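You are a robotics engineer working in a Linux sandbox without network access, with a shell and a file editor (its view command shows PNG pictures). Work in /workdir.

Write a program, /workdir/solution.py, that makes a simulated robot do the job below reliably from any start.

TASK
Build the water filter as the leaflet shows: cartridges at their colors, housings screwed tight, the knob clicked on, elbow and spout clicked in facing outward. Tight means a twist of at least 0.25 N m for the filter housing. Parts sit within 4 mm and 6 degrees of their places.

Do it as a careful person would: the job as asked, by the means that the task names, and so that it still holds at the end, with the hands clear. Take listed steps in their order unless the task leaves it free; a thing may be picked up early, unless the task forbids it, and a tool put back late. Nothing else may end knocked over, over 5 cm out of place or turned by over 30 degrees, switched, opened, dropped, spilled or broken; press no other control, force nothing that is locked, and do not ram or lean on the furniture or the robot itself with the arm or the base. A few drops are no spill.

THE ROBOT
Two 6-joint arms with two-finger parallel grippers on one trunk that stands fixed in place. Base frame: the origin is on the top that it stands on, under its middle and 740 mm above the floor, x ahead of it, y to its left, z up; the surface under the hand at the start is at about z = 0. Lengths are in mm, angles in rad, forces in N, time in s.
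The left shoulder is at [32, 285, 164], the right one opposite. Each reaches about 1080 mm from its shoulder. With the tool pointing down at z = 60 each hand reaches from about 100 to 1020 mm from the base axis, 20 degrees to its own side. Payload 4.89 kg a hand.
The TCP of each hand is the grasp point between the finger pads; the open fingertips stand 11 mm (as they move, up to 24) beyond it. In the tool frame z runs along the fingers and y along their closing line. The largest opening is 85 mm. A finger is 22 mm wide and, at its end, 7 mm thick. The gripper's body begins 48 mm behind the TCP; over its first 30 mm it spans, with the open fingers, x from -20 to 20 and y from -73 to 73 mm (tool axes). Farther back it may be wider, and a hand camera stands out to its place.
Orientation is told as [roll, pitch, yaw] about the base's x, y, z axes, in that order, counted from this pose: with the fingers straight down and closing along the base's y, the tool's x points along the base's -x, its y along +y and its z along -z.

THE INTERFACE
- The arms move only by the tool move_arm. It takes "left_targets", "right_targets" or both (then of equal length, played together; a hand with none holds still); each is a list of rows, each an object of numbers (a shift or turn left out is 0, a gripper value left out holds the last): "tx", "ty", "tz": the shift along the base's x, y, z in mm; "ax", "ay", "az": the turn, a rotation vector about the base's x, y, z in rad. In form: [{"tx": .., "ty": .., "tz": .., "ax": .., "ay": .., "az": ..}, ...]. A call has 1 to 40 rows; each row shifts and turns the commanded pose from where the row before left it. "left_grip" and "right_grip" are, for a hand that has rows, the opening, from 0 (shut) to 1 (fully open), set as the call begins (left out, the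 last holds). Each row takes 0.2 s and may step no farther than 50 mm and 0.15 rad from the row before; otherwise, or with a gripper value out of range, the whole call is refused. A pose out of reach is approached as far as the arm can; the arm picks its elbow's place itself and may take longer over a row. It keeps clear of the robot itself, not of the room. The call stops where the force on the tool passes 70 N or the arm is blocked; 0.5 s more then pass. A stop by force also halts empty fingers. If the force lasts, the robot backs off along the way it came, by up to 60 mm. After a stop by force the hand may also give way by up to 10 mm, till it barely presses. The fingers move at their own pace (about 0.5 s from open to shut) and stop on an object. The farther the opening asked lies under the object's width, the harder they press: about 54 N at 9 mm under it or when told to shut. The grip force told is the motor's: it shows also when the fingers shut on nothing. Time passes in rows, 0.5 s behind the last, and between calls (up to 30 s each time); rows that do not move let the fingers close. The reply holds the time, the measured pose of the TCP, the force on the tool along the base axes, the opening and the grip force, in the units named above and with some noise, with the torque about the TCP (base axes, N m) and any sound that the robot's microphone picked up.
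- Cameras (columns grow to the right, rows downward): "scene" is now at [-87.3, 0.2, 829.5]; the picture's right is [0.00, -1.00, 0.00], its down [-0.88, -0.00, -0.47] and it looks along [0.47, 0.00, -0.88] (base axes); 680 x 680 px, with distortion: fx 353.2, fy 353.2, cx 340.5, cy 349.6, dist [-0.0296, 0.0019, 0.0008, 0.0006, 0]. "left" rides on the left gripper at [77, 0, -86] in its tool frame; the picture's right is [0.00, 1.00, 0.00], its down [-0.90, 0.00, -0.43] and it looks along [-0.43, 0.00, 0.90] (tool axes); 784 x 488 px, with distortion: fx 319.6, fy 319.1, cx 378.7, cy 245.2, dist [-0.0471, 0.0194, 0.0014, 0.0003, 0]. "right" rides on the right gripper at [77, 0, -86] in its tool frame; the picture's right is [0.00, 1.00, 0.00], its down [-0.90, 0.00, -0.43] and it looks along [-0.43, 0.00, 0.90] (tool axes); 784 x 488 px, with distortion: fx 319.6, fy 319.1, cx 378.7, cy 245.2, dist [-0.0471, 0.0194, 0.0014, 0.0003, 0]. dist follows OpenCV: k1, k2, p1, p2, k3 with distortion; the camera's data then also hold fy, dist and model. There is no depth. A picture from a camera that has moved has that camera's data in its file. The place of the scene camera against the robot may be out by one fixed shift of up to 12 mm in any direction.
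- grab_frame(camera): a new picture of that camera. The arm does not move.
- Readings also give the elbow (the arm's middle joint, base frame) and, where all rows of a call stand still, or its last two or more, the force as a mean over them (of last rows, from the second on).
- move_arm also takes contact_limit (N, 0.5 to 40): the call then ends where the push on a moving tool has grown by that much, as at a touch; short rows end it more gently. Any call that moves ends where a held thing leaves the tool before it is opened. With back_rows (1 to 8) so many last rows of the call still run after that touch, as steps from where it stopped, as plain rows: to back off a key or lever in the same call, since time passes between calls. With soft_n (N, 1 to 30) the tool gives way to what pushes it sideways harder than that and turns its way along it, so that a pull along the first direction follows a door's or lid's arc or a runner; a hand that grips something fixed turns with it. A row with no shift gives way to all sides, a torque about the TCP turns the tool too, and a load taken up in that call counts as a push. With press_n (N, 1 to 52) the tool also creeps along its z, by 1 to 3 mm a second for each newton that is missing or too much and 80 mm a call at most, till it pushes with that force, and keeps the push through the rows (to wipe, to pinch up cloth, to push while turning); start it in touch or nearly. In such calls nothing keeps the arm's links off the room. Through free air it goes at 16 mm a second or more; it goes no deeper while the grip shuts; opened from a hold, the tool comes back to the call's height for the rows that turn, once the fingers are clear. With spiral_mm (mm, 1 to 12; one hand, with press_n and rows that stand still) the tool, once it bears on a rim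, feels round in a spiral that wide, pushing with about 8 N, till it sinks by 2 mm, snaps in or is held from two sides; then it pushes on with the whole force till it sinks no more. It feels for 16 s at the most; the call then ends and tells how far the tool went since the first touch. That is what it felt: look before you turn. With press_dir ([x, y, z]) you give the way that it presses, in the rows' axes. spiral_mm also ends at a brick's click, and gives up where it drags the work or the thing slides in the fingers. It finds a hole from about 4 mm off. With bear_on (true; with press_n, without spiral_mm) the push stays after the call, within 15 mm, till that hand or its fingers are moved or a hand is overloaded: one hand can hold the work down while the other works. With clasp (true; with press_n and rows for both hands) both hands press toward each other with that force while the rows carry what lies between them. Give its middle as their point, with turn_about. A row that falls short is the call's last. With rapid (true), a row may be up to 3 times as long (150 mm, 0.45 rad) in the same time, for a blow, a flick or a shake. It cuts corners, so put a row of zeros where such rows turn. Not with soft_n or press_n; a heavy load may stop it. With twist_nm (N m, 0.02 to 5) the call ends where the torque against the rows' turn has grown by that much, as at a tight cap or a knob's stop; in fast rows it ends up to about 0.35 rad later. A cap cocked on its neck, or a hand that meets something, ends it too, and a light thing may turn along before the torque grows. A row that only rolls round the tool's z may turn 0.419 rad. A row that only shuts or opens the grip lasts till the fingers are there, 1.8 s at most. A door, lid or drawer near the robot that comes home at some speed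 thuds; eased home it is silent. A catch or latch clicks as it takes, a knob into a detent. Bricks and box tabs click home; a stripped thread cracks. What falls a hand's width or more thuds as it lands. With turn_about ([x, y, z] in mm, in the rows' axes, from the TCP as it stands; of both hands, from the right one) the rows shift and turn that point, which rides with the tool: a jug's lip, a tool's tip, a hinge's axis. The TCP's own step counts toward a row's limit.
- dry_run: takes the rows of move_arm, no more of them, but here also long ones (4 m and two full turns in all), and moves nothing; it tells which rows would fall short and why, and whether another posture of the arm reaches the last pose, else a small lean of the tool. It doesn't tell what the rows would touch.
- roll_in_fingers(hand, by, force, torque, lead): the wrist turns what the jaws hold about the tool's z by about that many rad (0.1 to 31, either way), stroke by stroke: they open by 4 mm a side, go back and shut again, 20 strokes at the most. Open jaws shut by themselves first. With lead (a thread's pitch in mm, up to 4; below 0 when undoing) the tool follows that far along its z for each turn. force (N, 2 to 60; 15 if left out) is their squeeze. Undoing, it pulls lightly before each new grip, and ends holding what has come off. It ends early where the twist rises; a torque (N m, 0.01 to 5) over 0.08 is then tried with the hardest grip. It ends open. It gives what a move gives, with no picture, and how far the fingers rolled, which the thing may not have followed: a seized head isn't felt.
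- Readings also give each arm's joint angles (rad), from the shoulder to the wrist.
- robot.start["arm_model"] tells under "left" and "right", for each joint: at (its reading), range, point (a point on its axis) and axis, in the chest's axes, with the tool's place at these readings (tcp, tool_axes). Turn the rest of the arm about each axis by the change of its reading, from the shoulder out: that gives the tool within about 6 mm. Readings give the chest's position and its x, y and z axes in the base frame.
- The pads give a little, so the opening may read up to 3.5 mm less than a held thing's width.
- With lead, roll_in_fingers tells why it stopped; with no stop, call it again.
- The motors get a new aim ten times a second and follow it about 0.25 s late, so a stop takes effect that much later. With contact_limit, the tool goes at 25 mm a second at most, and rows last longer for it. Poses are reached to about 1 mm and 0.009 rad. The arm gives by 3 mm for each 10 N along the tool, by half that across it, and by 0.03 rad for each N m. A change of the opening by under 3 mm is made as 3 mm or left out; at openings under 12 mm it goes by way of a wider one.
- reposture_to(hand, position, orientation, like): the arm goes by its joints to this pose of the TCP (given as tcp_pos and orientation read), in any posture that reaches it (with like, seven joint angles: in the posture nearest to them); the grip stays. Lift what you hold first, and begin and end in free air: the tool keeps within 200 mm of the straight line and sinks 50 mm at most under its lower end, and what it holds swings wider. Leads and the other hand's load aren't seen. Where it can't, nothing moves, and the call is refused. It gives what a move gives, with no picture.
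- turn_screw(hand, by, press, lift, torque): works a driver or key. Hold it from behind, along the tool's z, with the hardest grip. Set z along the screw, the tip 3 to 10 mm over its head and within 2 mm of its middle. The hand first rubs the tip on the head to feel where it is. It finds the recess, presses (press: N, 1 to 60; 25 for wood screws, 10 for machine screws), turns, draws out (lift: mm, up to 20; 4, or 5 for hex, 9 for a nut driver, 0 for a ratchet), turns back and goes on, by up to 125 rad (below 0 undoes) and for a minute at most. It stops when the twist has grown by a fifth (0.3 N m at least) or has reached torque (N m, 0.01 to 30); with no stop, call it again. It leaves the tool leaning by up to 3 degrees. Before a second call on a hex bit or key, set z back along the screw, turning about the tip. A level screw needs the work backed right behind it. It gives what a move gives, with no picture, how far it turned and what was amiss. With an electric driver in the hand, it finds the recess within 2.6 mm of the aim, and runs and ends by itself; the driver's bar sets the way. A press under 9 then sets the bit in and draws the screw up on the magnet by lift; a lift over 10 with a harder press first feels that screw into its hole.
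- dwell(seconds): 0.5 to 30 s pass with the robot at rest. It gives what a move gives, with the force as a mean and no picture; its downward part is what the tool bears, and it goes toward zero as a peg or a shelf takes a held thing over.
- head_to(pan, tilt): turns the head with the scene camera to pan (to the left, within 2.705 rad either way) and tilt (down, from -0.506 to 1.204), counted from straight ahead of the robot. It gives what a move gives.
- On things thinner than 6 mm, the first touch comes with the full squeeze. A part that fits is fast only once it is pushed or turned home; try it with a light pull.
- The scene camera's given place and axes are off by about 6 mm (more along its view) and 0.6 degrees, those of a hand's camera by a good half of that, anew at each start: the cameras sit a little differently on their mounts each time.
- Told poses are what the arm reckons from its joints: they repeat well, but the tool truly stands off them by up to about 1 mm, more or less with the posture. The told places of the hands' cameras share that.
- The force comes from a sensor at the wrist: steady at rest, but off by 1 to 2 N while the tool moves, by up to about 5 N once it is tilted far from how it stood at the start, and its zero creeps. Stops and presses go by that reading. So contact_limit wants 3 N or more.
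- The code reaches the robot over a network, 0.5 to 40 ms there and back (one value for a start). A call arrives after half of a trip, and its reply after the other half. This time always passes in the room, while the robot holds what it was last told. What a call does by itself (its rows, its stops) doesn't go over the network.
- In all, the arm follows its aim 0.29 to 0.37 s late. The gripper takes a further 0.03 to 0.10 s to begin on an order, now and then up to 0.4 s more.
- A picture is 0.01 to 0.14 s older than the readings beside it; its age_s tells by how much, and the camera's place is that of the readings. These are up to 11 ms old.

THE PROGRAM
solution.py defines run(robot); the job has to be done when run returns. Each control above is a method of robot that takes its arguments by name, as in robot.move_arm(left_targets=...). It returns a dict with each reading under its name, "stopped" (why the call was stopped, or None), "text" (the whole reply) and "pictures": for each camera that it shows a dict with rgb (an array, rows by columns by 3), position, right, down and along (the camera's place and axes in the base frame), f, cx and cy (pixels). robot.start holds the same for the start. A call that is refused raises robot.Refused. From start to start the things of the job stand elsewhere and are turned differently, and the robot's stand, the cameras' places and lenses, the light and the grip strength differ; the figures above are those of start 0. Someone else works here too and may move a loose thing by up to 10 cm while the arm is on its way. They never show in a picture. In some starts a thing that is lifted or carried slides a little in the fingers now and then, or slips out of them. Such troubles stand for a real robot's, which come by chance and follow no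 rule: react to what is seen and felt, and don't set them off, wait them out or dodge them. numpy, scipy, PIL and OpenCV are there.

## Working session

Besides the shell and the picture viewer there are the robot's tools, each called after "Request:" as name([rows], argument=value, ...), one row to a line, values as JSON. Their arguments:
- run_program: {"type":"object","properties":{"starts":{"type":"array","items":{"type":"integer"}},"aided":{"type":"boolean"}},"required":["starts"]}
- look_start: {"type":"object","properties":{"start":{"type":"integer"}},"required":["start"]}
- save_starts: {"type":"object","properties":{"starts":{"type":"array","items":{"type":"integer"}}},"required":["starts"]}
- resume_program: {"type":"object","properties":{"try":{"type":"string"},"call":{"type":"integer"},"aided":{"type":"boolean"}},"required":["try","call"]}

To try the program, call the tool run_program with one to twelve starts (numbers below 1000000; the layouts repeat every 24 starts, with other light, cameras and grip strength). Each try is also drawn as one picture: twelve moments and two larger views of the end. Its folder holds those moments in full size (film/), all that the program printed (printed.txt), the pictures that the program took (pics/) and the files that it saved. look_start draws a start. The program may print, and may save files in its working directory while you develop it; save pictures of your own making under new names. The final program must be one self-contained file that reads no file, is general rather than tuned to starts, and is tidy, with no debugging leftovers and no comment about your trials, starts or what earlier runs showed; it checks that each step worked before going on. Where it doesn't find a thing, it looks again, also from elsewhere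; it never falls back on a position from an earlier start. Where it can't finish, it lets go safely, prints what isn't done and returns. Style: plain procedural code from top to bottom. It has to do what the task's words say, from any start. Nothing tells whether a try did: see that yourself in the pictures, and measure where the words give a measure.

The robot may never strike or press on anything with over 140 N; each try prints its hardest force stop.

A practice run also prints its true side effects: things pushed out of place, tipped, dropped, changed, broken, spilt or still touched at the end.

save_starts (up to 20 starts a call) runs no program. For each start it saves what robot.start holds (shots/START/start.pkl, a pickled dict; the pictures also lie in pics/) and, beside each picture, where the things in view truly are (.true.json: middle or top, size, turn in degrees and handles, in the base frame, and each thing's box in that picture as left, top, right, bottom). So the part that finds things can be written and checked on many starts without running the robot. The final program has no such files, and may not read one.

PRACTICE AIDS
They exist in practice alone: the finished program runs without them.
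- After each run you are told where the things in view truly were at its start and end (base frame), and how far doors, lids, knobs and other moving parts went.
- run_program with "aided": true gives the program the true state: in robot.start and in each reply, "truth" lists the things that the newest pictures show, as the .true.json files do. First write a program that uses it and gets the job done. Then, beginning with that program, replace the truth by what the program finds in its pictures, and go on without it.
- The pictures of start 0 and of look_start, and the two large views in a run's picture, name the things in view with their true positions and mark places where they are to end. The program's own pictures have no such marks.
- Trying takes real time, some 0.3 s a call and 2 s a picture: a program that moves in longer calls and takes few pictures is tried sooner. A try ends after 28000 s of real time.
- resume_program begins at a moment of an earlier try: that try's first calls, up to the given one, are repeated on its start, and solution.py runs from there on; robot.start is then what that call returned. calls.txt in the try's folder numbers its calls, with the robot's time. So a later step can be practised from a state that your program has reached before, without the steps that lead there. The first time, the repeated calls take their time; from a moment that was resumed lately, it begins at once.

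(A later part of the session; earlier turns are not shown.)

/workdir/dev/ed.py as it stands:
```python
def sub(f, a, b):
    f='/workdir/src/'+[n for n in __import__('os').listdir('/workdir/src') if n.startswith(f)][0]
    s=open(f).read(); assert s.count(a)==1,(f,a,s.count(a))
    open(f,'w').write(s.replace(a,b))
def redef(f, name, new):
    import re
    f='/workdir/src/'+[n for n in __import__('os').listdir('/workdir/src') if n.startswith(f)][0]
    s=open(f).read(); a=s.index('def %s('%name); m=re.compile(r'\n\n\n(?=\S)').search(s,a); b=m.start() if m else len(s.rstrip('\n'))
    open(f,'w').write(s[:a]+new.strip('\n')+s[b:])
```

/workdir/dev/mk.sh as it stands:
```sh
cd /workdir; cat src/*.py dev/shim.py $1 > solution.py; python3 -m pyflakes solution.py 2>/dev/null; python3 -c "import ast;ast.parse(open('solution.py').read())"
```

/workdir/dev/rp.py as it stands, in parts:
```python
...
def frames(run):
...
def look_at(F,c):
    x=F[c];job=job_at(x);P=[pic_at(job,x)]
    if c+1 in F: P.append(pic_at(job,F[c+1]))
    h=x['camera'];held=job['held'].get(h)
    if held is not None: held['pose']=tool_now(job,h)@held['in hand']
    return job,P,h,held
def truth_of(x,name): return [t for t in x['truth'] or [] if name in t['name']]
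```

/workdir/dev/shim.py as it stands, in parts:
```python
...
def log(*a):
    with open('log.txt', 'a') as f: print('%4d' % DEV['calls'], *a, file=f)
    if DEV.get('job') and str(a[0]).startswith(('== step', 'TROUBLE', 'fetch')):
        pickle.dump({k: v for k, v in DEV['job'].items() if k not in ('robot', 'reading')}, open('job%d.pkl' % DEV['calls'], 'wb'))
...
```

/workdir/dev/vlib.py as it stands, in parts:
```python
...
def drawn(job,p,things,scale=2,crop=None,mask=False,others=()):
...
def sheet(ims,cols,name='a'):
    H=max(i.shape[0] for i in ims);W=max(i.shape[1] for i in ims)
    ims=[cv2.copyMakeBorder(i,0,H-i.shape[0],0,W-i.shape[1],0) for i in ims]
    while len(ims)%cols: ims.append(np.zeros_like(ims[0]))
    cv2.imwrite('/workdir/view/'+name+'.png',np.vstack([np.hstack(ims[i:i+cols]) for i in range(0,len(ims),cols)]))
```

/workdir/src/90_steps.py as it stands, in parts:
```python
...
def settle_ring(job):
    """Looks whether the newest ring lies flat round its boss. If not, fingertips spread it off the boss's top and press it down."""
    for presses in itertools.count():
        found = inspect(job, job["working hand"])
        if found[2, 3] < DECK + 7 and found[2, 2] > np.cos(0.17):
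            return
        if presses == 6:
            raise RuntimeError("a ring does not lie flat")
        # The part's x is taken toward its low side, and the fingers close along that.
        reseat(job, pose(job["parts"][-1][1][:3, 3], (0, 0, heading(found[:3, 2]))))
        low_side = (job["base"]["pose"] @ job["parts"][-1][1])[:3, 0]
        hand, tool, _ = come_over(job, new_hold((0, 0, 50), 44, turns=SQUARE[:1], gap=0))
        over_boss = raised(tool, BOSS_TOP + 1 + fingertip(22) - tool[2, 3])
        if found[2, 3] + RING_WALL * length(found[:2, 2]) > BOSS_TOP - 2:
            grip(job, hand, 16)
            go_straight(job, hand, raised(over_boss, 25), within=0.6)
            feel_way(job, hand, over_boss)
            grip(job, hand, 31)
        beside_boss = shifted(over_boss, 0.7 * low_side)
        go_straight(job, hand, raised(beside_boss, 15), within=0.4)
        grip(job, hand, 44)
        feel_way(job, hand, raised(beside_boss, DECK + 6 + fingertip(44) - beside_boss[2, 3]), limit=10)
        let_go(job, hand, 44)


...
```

```bash
cd /workdir && for s in 7 8 102; do echo "--- $s"; awk '/inspect/{on=1} /== step/{on=0} on' runs/043_start$s/log.txt | grep -E "feel|truth" | uniq -f1 | sed 's/  */ /g' | cut -c1-70 | awk '/truth/{printf "\n%s | ", $0; next} {printf "%s | ", $0}' | sed 's/stopped in row/S/g'; done
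```

```text
--- 7

 67 truth ring [213.0, -79.0, 43.0] tilt 23 yaw -135.0 |  71 feel [ 0.44 -0.59 -0.55] [-0.3, -0.1, 0.9]  |  78 feel [-0.11 -0.02 16.99] [-0.3, -0.7, 1.4] S 18 (left | 
 81 truth ring [213.0, -79.0, 43.0] tilt 20 yaw -133.0 |  88 feel [-0.55 0.18 -1.05] [-0.1, -0.4, 0.1]  |  95 feel [ 0.42 0.48 11.79] [0.4, 0.2, 1.7] S 22 (left ha | 
 98 truth ring [214.0, -79.0, 43.0] tilt 20 yaw -131.0 |  107 feel [ 0.21 -0.15 0.65] [0.1, -0.2, -0.1]  |  114 feel [ 0.01 -0.18 16.49] [-0.5, 0.3, 2.2] S 18 (left | 
 117 truth ring [214.0, -79.0, 43.0] tilt 19 yaw -132.0 |  126 feel [-0.05 -0.48 -0.21] [-0.3, -0.5, 0.1]  | 
 129 truth ring [214.0, -78.0, 33.0] tilt 0 yaw -131.0 |  138 feel [ 0.27 -0.33 -1.41] [0.1, -0.2, 0.5]  | 
 141 truth ring [214.0, -78.0, 33.0] tilt 0 yaw -131.0 | 
 216 truth ring [394.0, -66.0, 43.0] tilt 20 yaw -23.0 |  222 feel [ 0.69 0.42 -0.55] [-0.2, -0.2, -0.1]  |  229 feel [-0.54 0.18 0.19] [-0.2, -0.1, 0.2]  | 
 232 truth ring [393.0, -64.0, 33.0] tilt 0 yaw -21.0 | --- 8

 67 truth ring [355.0, 31.0, 43.0] tilt 24 yaw 25.0 |  73 feel [-0.27 0.85 16.09] [0.0, -0.3, -0.7] S 18 (left  | 
 76 truth ring [355.0, 32.0, 43.0] tilt 21 yaw 24.0 |  85 feel [-0.19 0.24 0.85] [-0.3, -0.3, -0.4]  |  92 feel [-0.09 -0.18 -0.91] [0.1, -0.6, 0.0]  | 
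 95 truth ring [354.0, 33.0, 33.0] tilt 0 yaw 24.0 | 
 144 truth ring [285.0, -23.0, 43.0] tilt 22 yaw -92.0 |  150 feel [ 0.53 -0.01 -0.45] [0.1, -0.2, -0.3]  |  157 feel [-0.15 -0.63 14.69] [-0.1, 0.0, -0.3] S 20 (lef | 
 160 truth ring [284.0, -23.0, 43.0] tilt 20 yaw -92.0 |  166 feel [ 0.28 -0.47 15.89] [0.5, -2.1, 0.8] S 19 (left | 
 169 truth ring [284.0, -23.0, 43.0] tilt 20 yaw -93.0 |  178 feel [0.36 0.07 0.65] [0.5, 0.3, -0.4]  |  182 feel [ 0.19 -0.33 16.29] [0.9, 0.0, 0.4] S 18 (left  | 
 185 truth ring [284.0, -23.0, 43.0] tilt 19 yaw -93.0 |  194 feel [-0.33 -0.49 -1.31] [0.2, 0.0, -0.6]  | 
 197 truth ring [285.0, -24.0, 33.0] tilt 0 yaw -95.0 | 
 247 truth ring [212.0, -79.0, 44.0] tilt 26 yaw 53.0 |  255 feel [-0.26 -0.59 -0.45] [0.3, 0.8, -0.7]  |  260 feel [ 0.25 -0.55 12.39] [0.4, 0.5, 0.3] S 23 (left  | 
 263 truth ring [212.0, -80.0, 43.0] tilt 23 yaw 54.0 |  270 feel [ 0.07 -0.47 0.25] [0.4, 0.4, -0.6]  |  277 feel [ 0.66 -0.96 -0.31] [3.5, -1.9, 1.5]  | 
 280 truth ring [213.0, -81.0, 33.0] tilt 0 yaw 56.0 | --- 102

 71 truth ring [155.0, -175.0, 44.0] tilt 25 yaw -163.0 |  74 feel [-0.46 0.23 -0.05] [0.8, 0.3, 0.9]  |  79 feel [ 1.41 -0.86 11.59] [1.1, -0.2, 1.9] S 21 (right | 
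 82 truth ring [156.0, -176.0, 43.0] tilt 18 yaw -168.0 |  91 feel [ 0.44 -0.37 -0.41] [1.1, -0.3, 0.9]  | 
 94 truth ring [156.0, -176.0, 33.0] tilt 0 yaw -167.0 | 
 125 truth ring [242.0, -201.0, 44.0] tilt 26 yaw 94.0 |  129 feel [-0.19 -0.57 0.25] [0.3, 0.3, 0.0]  |  135 feel [ 0.18 0.23 10.99] [1.2, 0.9, 0.8] S 22 (left h | 
 138 truth ring [244.0, -196.0, 33.0] tilt 0 yaw 92.0 | 
 184 truth ring [332.0, -219.0, 44.0] tilt 27 yaw -75.0 |  187 feel [ 0.57 -0.35 0.85] [0.2, 0.8, 1.8]  |  194 feel [-0.19 -0.47 16.29] [-0.7, -3.0, 2.2] S 19 (lef | 
 197 truth ring [331.0, -221.0, 43.0] tilt 22 yaw -75.0 |  205 feel [ 0.37 -0. 0.05] [0.2, 0.0, 0.0]  |  212 feel [ 0.1 -1.2 15.79] [-0.2, -1.8, 1.5] S 20 (left  | 
 215 truth ring [331.0, -221.0, 43.0] tilt 20 yaw -77.0 |  222 feel [ 0.04 -0.54 -0.45] [0.6, 0.6, 0.1]  |  229 feel [ 0.28 -0.54 15.89] [0.6, 0.1, 0.3] S 20 (left  | 
 232 truth ring [330.0, -224.0, 43.0] tilt 17 yaw -78.0 |  241 feel [ 0.67 -0.42 -0.41] [0.3, -0.2, 0.3]  | 
 244 truth ring [329.0, -225.0, 33.0] tilt 0 yaw -78.0 | 
```

```bash
cd /workdir && python3 - <<'E'
exec(open('/workdir/dev/ed.py').read())
sub('90','- beside_boss[2, 3]), limit=10)','- beside_boss[2, 3]), limit=20)')
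E
sh dev/mk.sh; cat > dev/sum.sh <<'E'
# usage: sum.sh RUN
for d in /workdir/runs/$1_start*; do echo "--- $(basename $d): $(tail -1 $d/printed.txt)"; grep -E "TROUBLE|shift|drag|survey \['|HEARD" $d/log.txt | grep -v "snap" | cut -c1-${2:-110}; done
E
```

```text
(no output)
```

Request:
run_program(starts=[25,27,29,30,32,33,34,35], aided=true)

```text
start 25: the program ran to its end; ended at 1549 s after 648 calls; force stops 0; side effects: none; picture: runs/044_start25/film.png
truly, at the start (base frame, mm): water filter base middle [225.0, -66.0, 33.0], turned -51.0 degrees; seal ring middle [380.0, -346.0, 15.0], turned -103.0 degrees; white filter cartridge middle [252.0, 150.0, 45.0], turned 98.0 degrees; seal ring middle [361.0, -429.0, 15.0], turned -103.0 degrees; black filter cartridge middle [272.0, 388.0, 45.0], turned 56.0 degrees; green filter cartridge middle [180.0, 257.0, 45.0], turned 106.0 degrees; filter housing middle [348.0, 190.0, 28.0], turned 34.0 degrees; filter housing middle [265.0, 307.0, 57.0], turned -88.0 degrees; filter housing middle [475.0, 202.0, 28.0], turned 163.0 degrees; inlet elbow middle [520.0, -333.0, 9.0], turned -36.0 degrees; flow knob middle [421.0, -146.0, 11.0], turned -156.0 degrees; filter spout middle [508.0, -489.0, 10.0], turned 28.0 degrees; water filter leaflet middle [616.0, -99.0, 133.0], turned -88.0 degrees; spout holder middle [488.0, -405.0, 11.0], turned -59.0 degrees; seal rest middle [361.0, -429.0, 6.0], turned -103.0 degrees
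truly, at the end (base frame, mm): water filter base middle [224.0, -67.0, 33.0], turned -51.0 degrees; seal ring middle [273.0, -130.0, 32.0], turned 55.0 degrees; white filter cartridge middle [163.0, 11.0, 95.0], turned 76.0 degrees; black filter cartridge middle [218.0, -59.0, 95.0], turned -1.0 degrees; seal ring middle [161.0, 11.0, 32.0], turned 167.0 degrees; green filter cartridge middle [273.0, -130.0, 95.0], turned -91.0 degrees; filter housing middle [274.0, -130.0, 92.0], turned 33.0 degrees; filter housing middle [162.0, 11.0, 92.0], turned -171.0 degrees; filter housing middle [218.0, -60.0, 92.0], turned -23.0 degrees; inlet elbow middle [117.0, 66.0, 55.0], turned -50.0 degrees; flow knob middle [298.0, -203.0, 41.0], turned -98.0 degrees; filter spout middle [355.0, -194.0, 113.0], turned -53.0 degrees
Trouble: the right arm was stopped on its way. Looking again.
Trouble: the right arm was stopped on a straight way. Looking again.
The filter is built.

start 27: the program ran to its end; ended at 1358 s after 596 calls; force stops 0; side effects: none; picture: runs/044_start27/film.png
truly, at the start (base frame, mm): water filter base middle [310.0, -39.0, 33.0], turned -13.0 degrees; seal ring middle [255.0, -232.0, 15.0], turned -109.0 degrees; white filter cartridge middle [350.0, 123.0, 45.0], turned 75.0 degrees; seal ring middle [227.0, -312.0, 15.0], turned -109.0 degrees; green filter cartridge middle [249.0, 273.0, 45.0], turned 140.0 degrees; filter housing middle [446.0, 92.0, 28.0], turned -64.0 degrees; filter housing middle [488.0, 393.0, 28.0], turned 79.0 degrees; filter housing middle [374.0, 264.0, 28.0], turned -54.0 degrees; inlet elbow middle [391.0, -194.0, 9.0], turned 168.0 degrees; flow knob middle [330.0, -304.0, 11.0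], turned -8.0 degrees; filter spout middle [396.0, -334.0, 10.0], turned 4.0 degrees; water filter leaflet middle [627.0, -35.0, 133.0], turned -89.0 degrees; spout holder middle [432.0, -288.0, 11.0], turned -70.0 degrees
truly, at the end (base frame, mm): water filter base middle [307.0, -38.0, 33.0], turned -13.0 degrees; seal ring middle [211.0, -15.0, 32.0], turned -148.0 degrees; white filter cartridge middle [210.0, -16.0, 95.0], turned -78.0 degrees; black filter cartridge middle [297.0, -36.0, 95.0], turned 145.0 degrees; green filter cartridge middle [385.0, -57.0, 95.0], turned -1.0 degrees; filter housing middle [385.0, -57.0, 92.0], turned 178.0 degrees; filter housing middle [210.0, -15.0, 92.0], turned -151.0 degrees; filter housing middle [298.0, -36.0, 92.0], turned -110.0 degrees; inlet elbow middle [141.0, 1.0, 55.0], turned -13.0 degrees; flow knob middle [449.0, -99.0, 41.0], turned 92.0 degrees; filter spout middle [488.0, -57.0, 113.0], turned -14.0 degrees
The filter is built.

start 29: the program ran to its end; ended at 1102 s after 355 calls; force stops 0; side effects: none; picture: runs/044_start29/film.png
truly, at the start (base frame, mm): water filter base middle [230.0, 174.0, 33.0], turned -15.0 degrees; seal ring middle [154.0, -95.0, 15.0], turned -62.0 degrees; seal ring middle [194.0, -169.0, 15.0], turned -62.0 degrees; black filter cartridge middle [248.0, 626.0, 45.0], turned -155.0 degrees; seal ring middle [233.0, -244.0, 15.0], turned -62.0 degrees; green filter cartridge middle [263.0, 506.0, 45.0], turned -148.0 degrees; filter housing middle [360.0, 338.0, 57.0], turned -63.0 degrees; filter housing middle [471.0, 468.0, 28.0], turned -5.0 degrees; filter housing middle [512.0, 375.0, 28.0], turned -1.0 degrees; inlet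 elbow middle [425.0, -94.0, 9.0], turned -91.0 degrees; flow knob middle [294.0, -102.0, 11.0], turned -180.0 degrees; filter spout middle [598.0, -242.0, 10.0], turned 48.0 degrees; water filter leaflet middle [636.0, 103.0, 133.0], turned -89.0 degrees; spout holder middle [447.0, -245.0, 11.0], turned -90.0 degrees
truly, at the end (base frame, mm): water filter base middle [230.0, 174.0, 33.0], turned -15.0 degrees; seal ring middle [219.0, 176.0, 33.0], turned 18.0 degrees; white filter cartridge middle [133.0, 201.0, 95.0], turned 4.0 degrees; seal ring middle [306.0, 153.0, 33.0], turned -74.0 degrees; black filter cartridge middle [248.0, 626.0, 45.0], turned -155.0 degrees; seal ring middle [135.0, 200.0, 33.0], turned -172.0 degrees; green filter cartridge middle [263.0, 506.0, 45.0], turned -148.0 degrees; filter housing middle [360.0, 338.0, 57.0], turned -63.0 degrees; filter housing middle [321.0, -396.0, 28.0], turned 88.0 degrees; filter housing middle [242.0, -2.0, 28.0], turned -48.0 degrees; inlet elbow middle [65.0, 219.0, 55.0], turned -16.0 degrees; flow knob middle [294.0, -102.0, 11.0], turned -180.0 degrees; filter spout middle [598.0, -242.0, 10.0], turned 48.0 degrees
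Trouble: the left arm was stopped on a straight way. Looking again.
Trouble: the base is not where it was. Looking again.
Trouble: the left arm finds no clear way. Looking again.
Trouble: the left arm finds no clear way. Looking again.
Trouble: the left arm finds no clear way. Looking again.
Trouble: the left arm finds no clear way. Looking again.
Trouble: the left arm finds no clear way. Looking again.
Trouble: the left arm finds no clear way. Looking again.
Not done: black cartridge, green cartridge, housing, housing, housing, knob, spout

start 30: the program ran to its end; ended at 1629 s after 690 calls; force stops 0; side effects: none; picture: runs/044_start30/film.png
truly, at the start (base frame, mm): water filter base middle [253.0, -201.0, 33.0], turned -14.0 degrees; seal ring middle [285.0, -377.0, 15.0], turned -92.0 degrees; white filter cartridge middle [212.0, 80.0, 45.0], turned -36.0 degrees; seal ring middle [281.0, -461.0, 15.0], turned -92.0 degrees; black filter cartridge middle [137.0, 150.0, 45.0], turned -10.0 degrees; seal ring middle [278.0, -545.0, 15.0], turned -92.0 degrees; green filter cartridge middle [264.0, 217.0, 45.0], turned -151.0 degrees; filter housing middle [335.0, 36.0, 28.0], turned 43.0 degrees; filter housing middle [372.0, 158.0, 28.0], turned -173.0 degrees; filter housing middle [521.0, 144.0, 28.0], turned -18.0 degrees; inlet elbow middle [642.0, -412.0, 9.0], turned 114.0 degrees; flow knob middle [358.0, -414.0, 11.0], turned -63.0 degrees; filter spout middle [444.0, -587.0, 10.0], turned -132.0 degrees; water filter leaflet middle [587.0, -130.0, 133.0], turned -90.0 degrees; seal rest middle [281.0, -461.0, 6.0], turned -92.0 degrees
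truly, at the end (base frame, mm): water filter base middle [250.0, -201.0, 33.0], turned -15.0 degrees; white filter cartridge middle [153.0, -177.0, 95.0], turned 44.0 degrees; black filter cartridge middle [241.0, -199.0, 95.0], turned -126.0 degrees; green filter cartridge middle [326.0, -222.0, 95.0], turned -20.0 degrees; filter housing middle [327.0, -221.0, 92.0], turned 130.0 degrees; filter housing middle [240.0, -199.0, 92.0], turned -168.0 degrees; filter housing middle [153.0, -176.0, 92.0], turned -60.0 degrees; inlet elbow middle [84.0, -158.0, 55.0], turned -15.0 degrees; flow knob middle [390.0, -265.0, 41.0], turned -57.0 degrees; filter spout middle [430.0, -224.0, 113.0], turned -16.0 degrees
The filter is built.

start 32: the program ran to its end; ended at 1415 s after 597 calls; force stops 0; side effects: none; picture: runs/044_start32/film.png
truly, at the start (base frame, mm): water filter base middle [276.0, -30.0, 33.0], turned -141.0 degrees; white filter cartridge middle [215.0, 268.0, 45.0], turned -78.0 degrees; seal ring middle [192.0, -368.0, 15.0], turned -64.0 degrees; seal ring middle [229.0, -444.0, 15.0], turned -64.0 degrees; green filter cartridge middle [315.0, 337.0, 45.0], turned 85.0 degrees; filter housing middle [434.0, 244.0, 28.0], turned -130.0 degrees; filter housing middle [479.0, 379.0, 28.0], turned 122.0 degrees; filter housing middle [548.0, 264.0, 28.0], turned -64.0 degrees; inlet elbow middle [454.0, -238.0, 9.0], turned -15.0 degrees; flow knob middle [332.0, -258.0, 11.0], turned -162.0 degrees; filter spout middle [582.0, -399.0, 10.0], turned -58.0 degrees; spout holder middle [447.0, -345.0, 11.0], turned -90.0 degrees; water filter leaflet middle [621.0, -23.0, 133.0], turned -91.0 degrees; seal rest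 middle [192.0, -368.0, 6.0], turned -64.0 degrees
truly, at the end (base frame, mm): water filter base middle [275.0, -28.0, 33.0], turned -142.0 degrees; seal ring middle [353.0, 34.0, 32.0], turned -107.0 degrees; white filter cartridge middle [353.0, 34.0, 95.0], turned 2.0 degrees; black filter cartridge middle [283.0, -22.0, 95.0], turned -34.0 degrees; seal ring middle [211.0, -78.0, 32.0], turned 74.0 degrees; green filter cartridge middle [211.0, -77.0, 95.0], turned 177.0 degrees; filter housing middle [212.0, -77.0, 92.0], turned 141.0 degrees; filter housing middle [353.0, 34.0, 92.0], turned -120.0 degrees; filter housing middle [283.0, -21.0, 92.0], turned 120.0 degrees; inlet elbow middle [409.0, 78.0, 55.0], turned -143.0 degrees; flow knob middle [139.0, -101.0, 41.0], turned 146.0 degrees; filter spout middle [148.0, -158.0, 113.0], turned -142.0 degrees
The filter is built.

start 33: the program ran to its end; ended at 1408 s after 597 calls; force stops 0; side effects: none; picture: runs/044_start33/film.png
truly, at the start (base frame, mm): water filter base middle [307.0, 6.0, 33.0], turned -27.0 degrees; seal ring middle [269.0, -214.0, 15.0], turned -107.0 degrees; white filter cartridge middle [351.0, 250.0, 45.0], turned 30.0 degrees; seal ring middle [245.0, -295.0, 15.0], turned -107.0 degrees; black filter cartridge middle [332.0, 447.0, 45.0], turned 112.0 degrees; seal ring middle [221.0, -376.0, 15.0], turned -107.0 degrees; filter housing middle [455.0, 218.0, 28.0], turned 165.0 degrees; filter housing middle [346.0, 375.0, 57.0], turned -87.0 degrees; filter housing middle [468.0, 374.0, 28.0], turned -30.0 degrees; inlet elbow middle [500.0, -320.0, 9.0], turned 35.0 degrees; flow knob middle [396.0, -181.0, 11.0], turned 65.0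 degrees; filter spout middle [402.0, -453.0, 10.0], turned -77.0 degrees; water filter leaflet middle [610.0, -52.0, 133.0], turned -89.0 degrees; spout holder middle [386.0, -356.0, 11.0], turned -76.0 degrees; seal rest middle [245.0, -295.0, 6.0], turned -107.0 degrees
truly, at the end (base frame, mm): water filter base middle [306.0, 6.0, 33.0], turned -27.0 degrees; white filter cartridge middle [217.0, 52.0, 95.0], turned 126.0 degrees; black filter cartridge middle [297.0, 10.0, 95.0], turned 172.0 degrees; green filter cartridge middle [377.0, -31.0, 95.0], turned 115.0 degrees; filter housing middle [377.0, -31.0, 92.0], turned 117.0 degrees; filter housing middle [217.0, 52.0, 92.0], turned -2.0 degrees; filter housing middle [297.0, 10.0, 92.0], turned 42.0 degrees; inlet elbow middle [154.0, 84.0, 55.0], turned -28.0 degrees; flow knob middle [429.0, -87.0, 41.0], turned 115.0 degrees; filter spout middle [477.0, -55.0, 113.0], turned -27.0 degrees
The filter is built.

start 34: the program ran to its end; ended at 1345 s after 586 calls; force stops 0; side effects: none; picture: runs/044_start34/film.png
truly, at the start (base frame, mm): water filter base middle [252.0, 68.0, 33.0], turned -122.0 degrees; seal ring middle [205.0, -182.0, 15.0], turned -97.0 degrees; seal ring middle [195.0, -266.0, 15.0], turned -97.0 degrees; seal ring middle [186.0, -349.0, 15.0], turned -97.0 degrees; green filter cartridge middle [312.0, 350.0, 45.0], turned -176.0 degrees; filter housing middle [407.0, 367.0, 57.0], turned -89.0 degrees; filter housing middle [371.0, 444.0, 57.0], turned -89.0 degrees; filter housing middle [500.0, 414.0, 28.0], turned -77.0 degrees; inlet elbow middle [470.0, -265.0, 9.0], turned 74.0 degrees; flow knob middle [477.0, -35.0,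 11.0], turned -90.0 degrees; filter spout middle [382.0, -247.0, 10.0], turned -178.0 degrees; water filter leaflet middle [641.0, 90.0, 133.0], turned -90.0 degrees; spout holder middle [353.0, -278.0, 11.0], turned -99.0 degrees
truly, at the end (base frame, mm): water filter base middle [249.0, 68.0, 33.0], turned -122.0 degrees; seal ring middle [303.0, 154.0, 32.0], turned -42.0 degrees; white filter cartridge middle [302.0, 153.0, 95.0], turned -10.0 degrees; seal ring middle [254.0, 78.0, 32.0], turned 58.0 degrees; black filter cartridge middle [255.0, 77.0, 95.0], turned -132.0 degrees; seal ring middle [207.0, 1.0, 32.0], turned 62.0 degrees; green filter cartridge middle [207.0, 0.0, 95.0], turned 170.0 degrees; filter housing middle [255.0, 77.0, 92.0], turned -147.0 degrees; filter housing middle [302.0, 153.0, 92.0], turned -150.0 degrees; filter housing middle [207.0, 0.0, 92.0], turned -99.0 degrees; inlet elbow middle [340.0, 213.0, 55.0], turned -124.0 degrees; flow knob middle [147.0, -47.0, 41.0], turned 13.0 degrees; filter spout middle [174.0, -98.0, 113.0], turned -122.0 degrees
The filter is built.

start 35: the program ran to its end; ended at 1053 s after 351 calls; force stops 0; side effects: none; picture: runs/044_start35/film.png
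truly, at the start (base frame, mm): water filter base middle [301.0, 101.0, 33.0], turned -67.0 degrees; seal ring middle [297.0, -143.0, 15.0], turned -99.0 degrees; white filter cartridge middle [237.0, 377.0, 45.0], turned -11.0 degrees; seal ring middle [283.0, -226.0, 15.0], turned -99.0 degrees; seal ring middle [269.0, -310.0, 15.0], turned -99.0 degrees; filter housing middle [389.0, 362.0, 57.0], turned -81.0 degrees; filter housing middle [384.0, 494.0, 57.0], turned -115.0 degrees; filter housing middle [498.0, 437.0, 28.0], turned -94.0 degrees; inlet elbow middle [392.0, -358.0, 9.0], turned 59.0 degrees; flow knob middle [382.0, -242.0, 11.0], turned 80.0 degrees; filter spout middle [423.0, -399.0, 10.0], turned 39.0 degrees; water filter leaflet middle [571.0, 69.0, 133.0], turned -93.0 degrees; spout holder middle [447.0, -245.0, 11.0], turned -90.0 degrees; seal rest middle [283.0, -226.0, 6.0], turned -99.0 degrees
truly, at the end (base frame, mm): water filter base middle [301.0, 101.0, 33.0], turned -67.0 degrees; seal ring middle [294.0, -160.0, 15.0], turned -102.0 degrees; white filter cartridge middle [237.0, 377.0, 45.0], turned -11.0 degrees; seal ring middle [298.0, 110.0, 33.0], turned -174.0 degrees; black filter cartridge middle [192.0, 462.0, 45.0], turned 89.0 degrees; seal ring middle [262.0, 194.0, 33.0], turned -73.0 degrees; green filter cartridge middle [266.0, 458.0, 45.0], turned -58.0 degrees; filter housing middle [389.0, 362.0, 57.0], turned -81.0 degrees; filter housing middle [384.0, 494.0, 57.0], turned -115.0 degrees; filter housing middle [498.0, 437.0, 28.0], turned -94.0 degrees; inlet elbow middle [236.0, 259.0, 55.0], turned -69.0 degrees; flow knob middle [382.0, -242.0, 11.0], turned 80.0 degrees; filter spout middle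 [237.0, -197.0, 17.0], turned 124.0 degrees
Trouble: the right arm was stopped on its way. Looking again.
Trouble: something is in the way to the ring. Looking again.
Trouble: something is in the way to the ring. Looking again.
Trouble: something is in the way to the ring. Looking again.
Trouble: the spout is not where it was. Looking again.
Trouble: something is in the way to the ring. Looking again.
Trouble: something is in the way to the ring. Looking again.
Trouble: something is in the way to the ring. Looking again.
Not done: ring, white cartridge, black cartridge, green cartridge, housing, housing, housing, knob, spout
```

```bash
cd /workdir; for s in 25 29 35; do echo "--- $s"; grep -E "== step|TROUBLE|shift|survey|fetch|HEARD|locate .* False" runs/044_start$s/log.txt | cut -c1-130 | head -48; done; sort -k2 -n view/mon.txt | tail -1
```

```text
--- 25
  33 survey []
  33 shift elbow -inf
  33 fetch elbow right [ 515.48 -356.77   11.01] lie [-1. -0. -0.] merit 8.3
  43 TROUBLE the right arm was stopped on its way ight joints allow a turn about the tool's z of: [0.873, -5.061]
  59 survey []
  59 == step 0 elbow 175.8
  59 fetch elbow right [428.61   6.64  11.  ] lie [-0.72 -0.   -0.7 ] merit 5.7
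 103    HEARD heard: snap
 107 == step 1 ring 291.2
 107 fetch ring right [ 343.31 -512.12   11.99] lie [ 0. -0. -1.] merit 9.1
 133 == step 2 ring 340.3
 133 fetch ring right [ 361.8  -429.9    11.99] lie [ 0. -0. -1.] merit 8.8
 163 == step 3 ring 385.4
 163 fetch ring right [ 380.19 -347.03   12.  ] lie [ 0.  0. -1.] merit 8.6
 210 TROUBLE the right arm was stopped on a straight way right joints allow a turn about the tool's z of: [5.585, -0.349]
 226 survey []
 226 == step 3 ring 503.2
 239 == step 4 white cartridge 556.4
 239 fetch white cartridge left [252.24 149.4   -0.03] lie [ 0.  0. -1.] merit 7.8
 260 == step 5 black cartridge 591.3
 260 fetch black cartridge left [272.49 388.02  -0.04] lie [ 0.34  0.   -0.94] merit 8.1
 283 == step 6 green cartridge 633.9
 283 fetch green cartridge left [181.06 257.01  -0.01] lie [ 0.34 -0.   -0.94] merit 7.7
 307 == step 7 housing 679.6
 307 fetch housing left [266.21 306.62  -0.  ] lie [ 0. -0. -1.] merit 8.2
 391 == step 8 housing 902.9
 391 fetch housing right [530.18 185.91  27.95] lie [-0.93 -0.   -0.36] merit 5.8
 482 == step 9 housing 1136.7
 482 fetch housing left [301.47 158.49  27.91] lie [-0.72 -0.   -0.7 ] merit 6.1
 571 == step 10 knob 1377.5
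 571 fetch knob right [ 421.89 -146.05   -0.01] lie [ 0.34 -0.   -0.94] merit 7.5
 599    HEARD heard: snap
 603 == step 11 spout 1443.0
 603 fetch spout right [ 447.72 -431.64   14.71] lie [-0.99 -0.   -0.17] merit 7.3
 643    HEARD heard: snap
--- 29
  33 survey []
  33 shift housing -inf
  33 fetch housing left [414.76 470.03  27.86] lie [-1. -0. -0.] merit 8.6
  42 TROUBLE the left arm was stopped on a straight way .0]
  58 survey []
  58 shift housing -inf
  58 fetch housing left [408.48 476.88  27.89] lie [-1. -0. -0.] merit 8.7
  71 TROUBLE the base is not where it was ght_joint angles: [0.998, -0.25, 0.0, 0.997, 2.29, 2.396, 0.009]
  94 survey []
  94 shift housing -inf
  94 fetch housing left [454.87 373.96  27.86] lie [-1. -0. -0.] merit 8.4
 111 == step 0 elbow 353.0
 111 fetch elbow right [ 447.46 -103.74   11.01] lie [-0.72 -0.   -0.7 ] merit 6.0
 153    HEARD heard: snap
 157 == step 1 ring 441.6
 157 fetch ring right [ 233.56 -243.59   12.03] lie [-0.  0. -1.] merit 8.4
 185 == step 2 ring 488.2
 185 fetch ring right [156.14 -94.11  12.  ] lie [-0. -0. -1.] merit 8.0
 205 == step 3 ring 535.6
 205 fetch ring right [ 194.73 -168.81   12.02] lie [ 0.  0. -1.] merit 7.5
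 252 == step 4 white cartridge 618.0
 252 fetch white cartridge left [189.1  338.74  -0.  ] lie [-0.34 -0.   -0.94] merit 7.9
 274 == step 5 black cartridge 662.8
 274 fetch black cartridge left [249.06 624.68  -0.01] lie [-0.  0. -1.] merit 9.0
 275 TROUBLE the left arm finds no clear way  0.0
 289 survey []
 289 == step 5 black cartridge 711.7
 289 fetch black cartridge left [249.7  625.12  -0.01] lie [-0. -0. -1.] merit 9.0
 291 TROUBLE the left arm finds no clear way 0.2
 306 survey []
 306 == step 5 black cartridge 811.1
 306 fetch black cartridge left [249.49 624.48   0.  ] lie [-0. -0. -1.] merit 9.0
 308 TROUBLE the left arm finds no clear way : 0.1
 322 survey []
 322 == step 5 black cartridge 903.4
 322 fetch black cartridge left [249.81 623.98  -0.  ] lie [ 0.  0. -1.] merit 9.0
 324 TROUBLE the left arm finds no clear way 0
 337 survey []
 337 == step 5 black cartridge 980.9
 337 fetch black cartridge left [250.18 624.97  -0.  ] lie [-0.  0. -1.] merit 9.0
 339 TROUBLE the left arm finds no clear way .1
 352 survey []
 352 == step 5 black cartridge 1057.4
 352 fetch black cartridge left [249.5  624.08  -0.  ] lie [-0.  0. -1.] merit 9.0
 354 TROUBLE the left arm finds no clear way .1
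--- 35
  33 survey []
  33 shift elbow -inf
  33 fetch elbow right [ 378.01 -339.32   11.01] lie [0. 1. 0.] merit 7.2
  48 shift spout 5.1844669834397
  48 fetch spout right [ 352.   -355.79   14.72] lie [-1. -0. -0.] merit 8.3
  57 TROUBLE the right arm was stopped on its way ]
  76 survey []
  76 == step 0 elbow 235.9
  76 fetch elbow right [191.11 -85.17  11.01] lie [-0.56 -0.   -0.83] merit 5.0
 109    HEARD heard: snap
 113 == step 1 ring 336.2
 113 fetch ring right [ 269.46 -309.53   12.  ] lie [ 0. -0. -1.] merit 8.5
 134 == step 2 ring 373.5
 134 fetch ring right [ 283.38 -226.65   11.99] lie [ 0.  0. -1.] merit 8.3
 161 == step 3 ring 418.3
 161 fetch ring right [ 296.18 -142.84   11.99] lie [-0. -0. -1.] merit 4.1
 174 TROUBLE something is in the way to the ring 1
 191 survey []
 191 == step 3 ring 478.5
 191 fetch ring right [ 296.68 -142.07   12.  ] lie [-0.  0. -1.] merit 4.6
 205 TROUBLE something is in the way to the ring 1
 222 survey []
 222 == step 3 ring 578.4
 222 fetch ring right [ 299.1  -141.23   12.01] lie [ 0. -0. -1.] merit 8.1
 235 TROUBLE something is in the way to the ring ht_joint angles: [0.541, 0.026, 0.0, 2.416, 2.443, 1.569, 0.719]
 254 survey []
 254 shift spout -inf
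 254 fetch spout left [487.74 267.54  14.7 ] lie [0.04 1.   0.08] merit 2.8
 258 TROUBLE the spout is not where it was force: 0.0
 276 survey []
 276 == step 3 ring 797.5
 276 fetch ring right [ 296.34 -147.3    12.01] lie [-0. -0. -1.] merit 3.4
 289 TROUBLE something is in the way to the ring .1
 306 survey []
 306 == step 3 ring 893.7
 306 fetch ring right [ 296.57 -147.89   12.01] lie [-0.  0. -1.] merit 3.6
 318 TROUBLE something is in the way to the ring ight_joint angles: [0.525, 0.007, 0.0, 2.433, 2.442, 1.564, 0.7]
 335 survey []
 335 == step 3 ring 989.4
 335 fetch ring right [ 294.67 -154.35   12.  ] lie [ 0.  0. -1.] merit 8.2
 348 TROUBLE something is in the way to the ring t_joint angles: [0.513, -0.002, 0.0, 2.443, 2.436, 1.566, 0.681]
20:52:12 2809 7.06 3.12 1.79 10/168 8486
```

View /workdir/runs/044_start29/film.png

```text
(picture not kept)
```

```bash
cd /workdir && p() { awk -v a=$2 -v b=$3 '$1>=a && $1<=b && $1 ~ /^[0-9]+$/' runs/044_start$1/log.txt | sed 's/  */ /g' | cut -c1-170; echo; }; p 25 180 211; p 29 33 72; p 35 161 175; p 35 48 58; sed -n '40,44p' runs/044_start25/calls.txt; sed -n '54,58p' runs/044_start35/calls.txt; ls runs/044_start35/pics | grep png | sed -n '14,45p' | tr '\n' ' '
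```

```text
 184 feel [0. 0. 1.1] [-0.3, 0.7, 0.7] 
 185 truth ring [219.0, -57.0, 33.0] tilt 0 yaw -98.0
 185 base [306.] [493.] [-0. -0.3 -0.42 0.16 -0.31 -0.6 ]
 185 held [0.71 0.72 0.72] 0 [-0.57 0.5 0.62 0.01 -0.01 -1.66]
 185 line up [ 0.13 -0.41 0.02]
 192 truth ring [275.0, -127.0, 44.0] tilt 24 yaw 54.0
 192 base [464.] [744.] [ 0.32 0.63 -0.25 0.29 -0.69 0.65]
 192 inspect ring [0.37 0.64 0.64] [-0.05 0.18 -0.1 -0.02 0.02 -0. ] [ 0.42 0.11 11.43 -8.87 22.63 -2.09] [ 0.43 0.11 11.44 -7.99 22.93 2.35]
 195 truth ring [275.0, -127.0, 44.0] tilt 24 yaw 54.0
 195 base [729.] [1139.] [ 0.2 -0.02 -0.32 0.31 -1.05 -0.98]
 195 inspect ring [0.39 0.66 0.67] [-0.61 -0.48 -0.05 -0.04 -0.04 0. ] [ 0.43 -0.06 11.54 0.31 24.52 -0.44] [ 0.43 -0.09 11.65 -0.05 24.54 -1.64]
 201 feel [-0.63 0.07 -0.45] [-0.1, 0.8, 0.9] 
 208 feel [-0.21 -1.13 8.99] [-0.9, -0.1, 2.0] stopped in row 27 (right hand): the forc
 210 TROUBLE the right arm was stopped on a straight way right joints allow a turn about the tool's z of: [5.585, -0.349]

 33 cal [0.65 0.63 0.58 0.66 0.72 0.72 0.56 0.61]
 33 survey []
 33 shift housing -inf
 33 fetch housing left [414.76 470.03 27.86] lie [-1. -0. -0.] merit 8.6
 37 base [ 0. 176.] [ 0. 302.] [ 0.41 0.4 0.02 0.03 -0.03 -0.5 ]
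 37 locate housing True 0.76 10917 0.48
 40 feel [ 0.32 -0.25 0.61] [0.1, 0.2, 0.5] 
 41 closed housing 53.5 51.2
 42 TROUBLE the left arm was stopped on a straight way .0]
 58 survey []
 58 shift housing -inf
 58 fetch housing left [408.48 476.88 27.89] lie [-1. -0. -0.] merit 8.7
 63 base [ 0. 174.] [ 0. 308.] [ 1.6 -0.95 0.01 0.04 -0.03 -2.48]
 63 locate housing True 0.78 10741 0.52
 65 feel [1.02 0.12 0.48] [0.1, -0.1, 0.3] 
 66 closed housing 53.2 51.0
 69 base [0.] [0.] [ 0. 0. 0. 0. 0. -0.]
 71 base [0. 2.] [0. 2.] [-0.09 0.84 0. 0. 0. -6.77]
 71 TROUBLE the base is not where it was ght_joint angles: [0.998, -0.25, 0.0, 0.997, 2.29, 2.396, 0.009]
 72 feel [0.8 0.5 0.6] [0.0, 0.1, -1.4] 

 161 truth ring [298.0, 110.0, 33.0] tilt 0 yaw -174.0
 161 base [496.] [758.] [ 0.34 0.1 -0.37 -0.09 -0.56 0.03]
 161 inspect ring [0.87 0.82 0.81] [ 0.7 -0.72 -0.22 0.08 -0.06 0. ] [ 0.01 -0.86 1.74 3.92 -3.5 -8.01] [-1.03 -1.18 5.13 2.96 -3.98 5.88]
 161 == step 3 ring 418.3
 161 fetch ring right [ 296.18 -142.84 11.99] lie [-0. -0. -1.] merit 4.1
 164 truth ring [298.0, 110.0, 33.0] tilt 0 yaw -174.0
 165 base [284. 317.] [384. 541.] [ 0.04 -0.71 -0.17 -0.26 1. -2.24]
 165 locate ring True 0.91 690 0.58
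 170 feel [ 0.33 0.52 16.14] [-1.3, -1.5, 3.3] stopped in row 3 (right hand): the force
 174 TROUBLE something is in the way to the ring 1

 48 shift spout 5.1844669834397
 48 fetch spout right [ 352. -355.79 14.72] lie [-1. -0. -0.] merit 8.3
 52 base [ 0. 279.] [ 0. 415.] [ 1.26 0.78 -0.01 -0.01 0.04 -4.33]
 52 locate spout True 0.65 3805 0.48
 54 feel [-0. -0.29 0.32] [0.1, -0.4, -0.5] 
 55 closed spout 16.8 55.4
 57 TROUBLE the right arm was stopped on its way ]

40 126.8 s move_arm
41 127.8 s move_arm
42 129.7 s move_arm
43 135.0 s move_arm
44 136.0 s move_arm
54 181.9 s move_arm
55 183.0 s move_arm
56 184.9 s move_arm
57 188.6 s move_arm
58 189.9 s move_arm
033_right.png 038_left.png 040_left.png 043_left.png 045_left.png 051_right.png 052_scene.png 059_right.png 069_right.png 070_scene.png 083_scene.png 086_right.png 088_right.png 090_right.png 094_left.png 096_left.png 098_left.png 103_right.png 104_scene.png 112_right.png 117_right.png 128_right.png 131_right.png 139_right.png 142_right.png 143_scene.png 150_right.png 153_right.png 156_right.png 161_right.png 164_right.png 165_scene.png 
```

```bash
cd /workdir && python3 - <<'E'
exec(open('/workdir/dev/rp.py').read())
F=frames('044_start35')
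ims=[]
for c in (164,165,60,61,62,63,64,65,66):
    if c in F: print(c,F[c]['file'],[ (t['centre'],t['tilt'],t['yaw']) for t in truth_of(F[c],'spout') if t['name']=='filter spout'])
print([(k,p[:3,3].round()) for k,p in F[164]['things']])
job,P,h,held=look_at(F,164)
ims=[drawn(job,P[0],[t for t in job['things'] if t['kind'] in('spout','ring','rest')],1), drawn(job,P[1],[t for t in job['things'] if t['kind'] in('spout','ring','rest')],2)[600:1088,500:1284]]
sheet(ims,2)
E
```

```text
164 /workdir/runs/044_start35/pics/193_right.png [([241.0, -179.0, 17.0], 87, 124.0)]
165 /workdir/runs/044_start35/pics/194_scene.png [([241.0, -179.0, 17.0], 87, 124.0)]
63 /workdir/runs/044_start35/pics/083_scene.png [([241.0, -179.0, 17.0], 87, 124.0)]
65 /workdir/runs/044_start35/pics/086_right.png [([241.0, -179.0, 17.0], 87, 124.0)]
[('leaflet', array([476.,  74.,   5.])), ('prop', array([476.,  74.,   0.])), ('base', array([301., 100.,  -0.])), ('holder', array([ 447., -245.,   -0.])), ('rest', array([ 283., -233.,   -0.])), ('housing', array([390., 362.,   0.])), ('housing', array([503., 494.,  28.])), ('housing', array([384., 494.,   0.])), ('green cartridge', array([266., 457.,  -0.])), ('black cartridge', array([192., 460.,  -0.])), ('white cartridge', array([237., 376.,  -0.])), ('ring', array([ 296., -143.,   12.])), ('knob', array([ 382., -243.,   -0.])), ('spout', array([ 189., -248.,   15.]))]
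```

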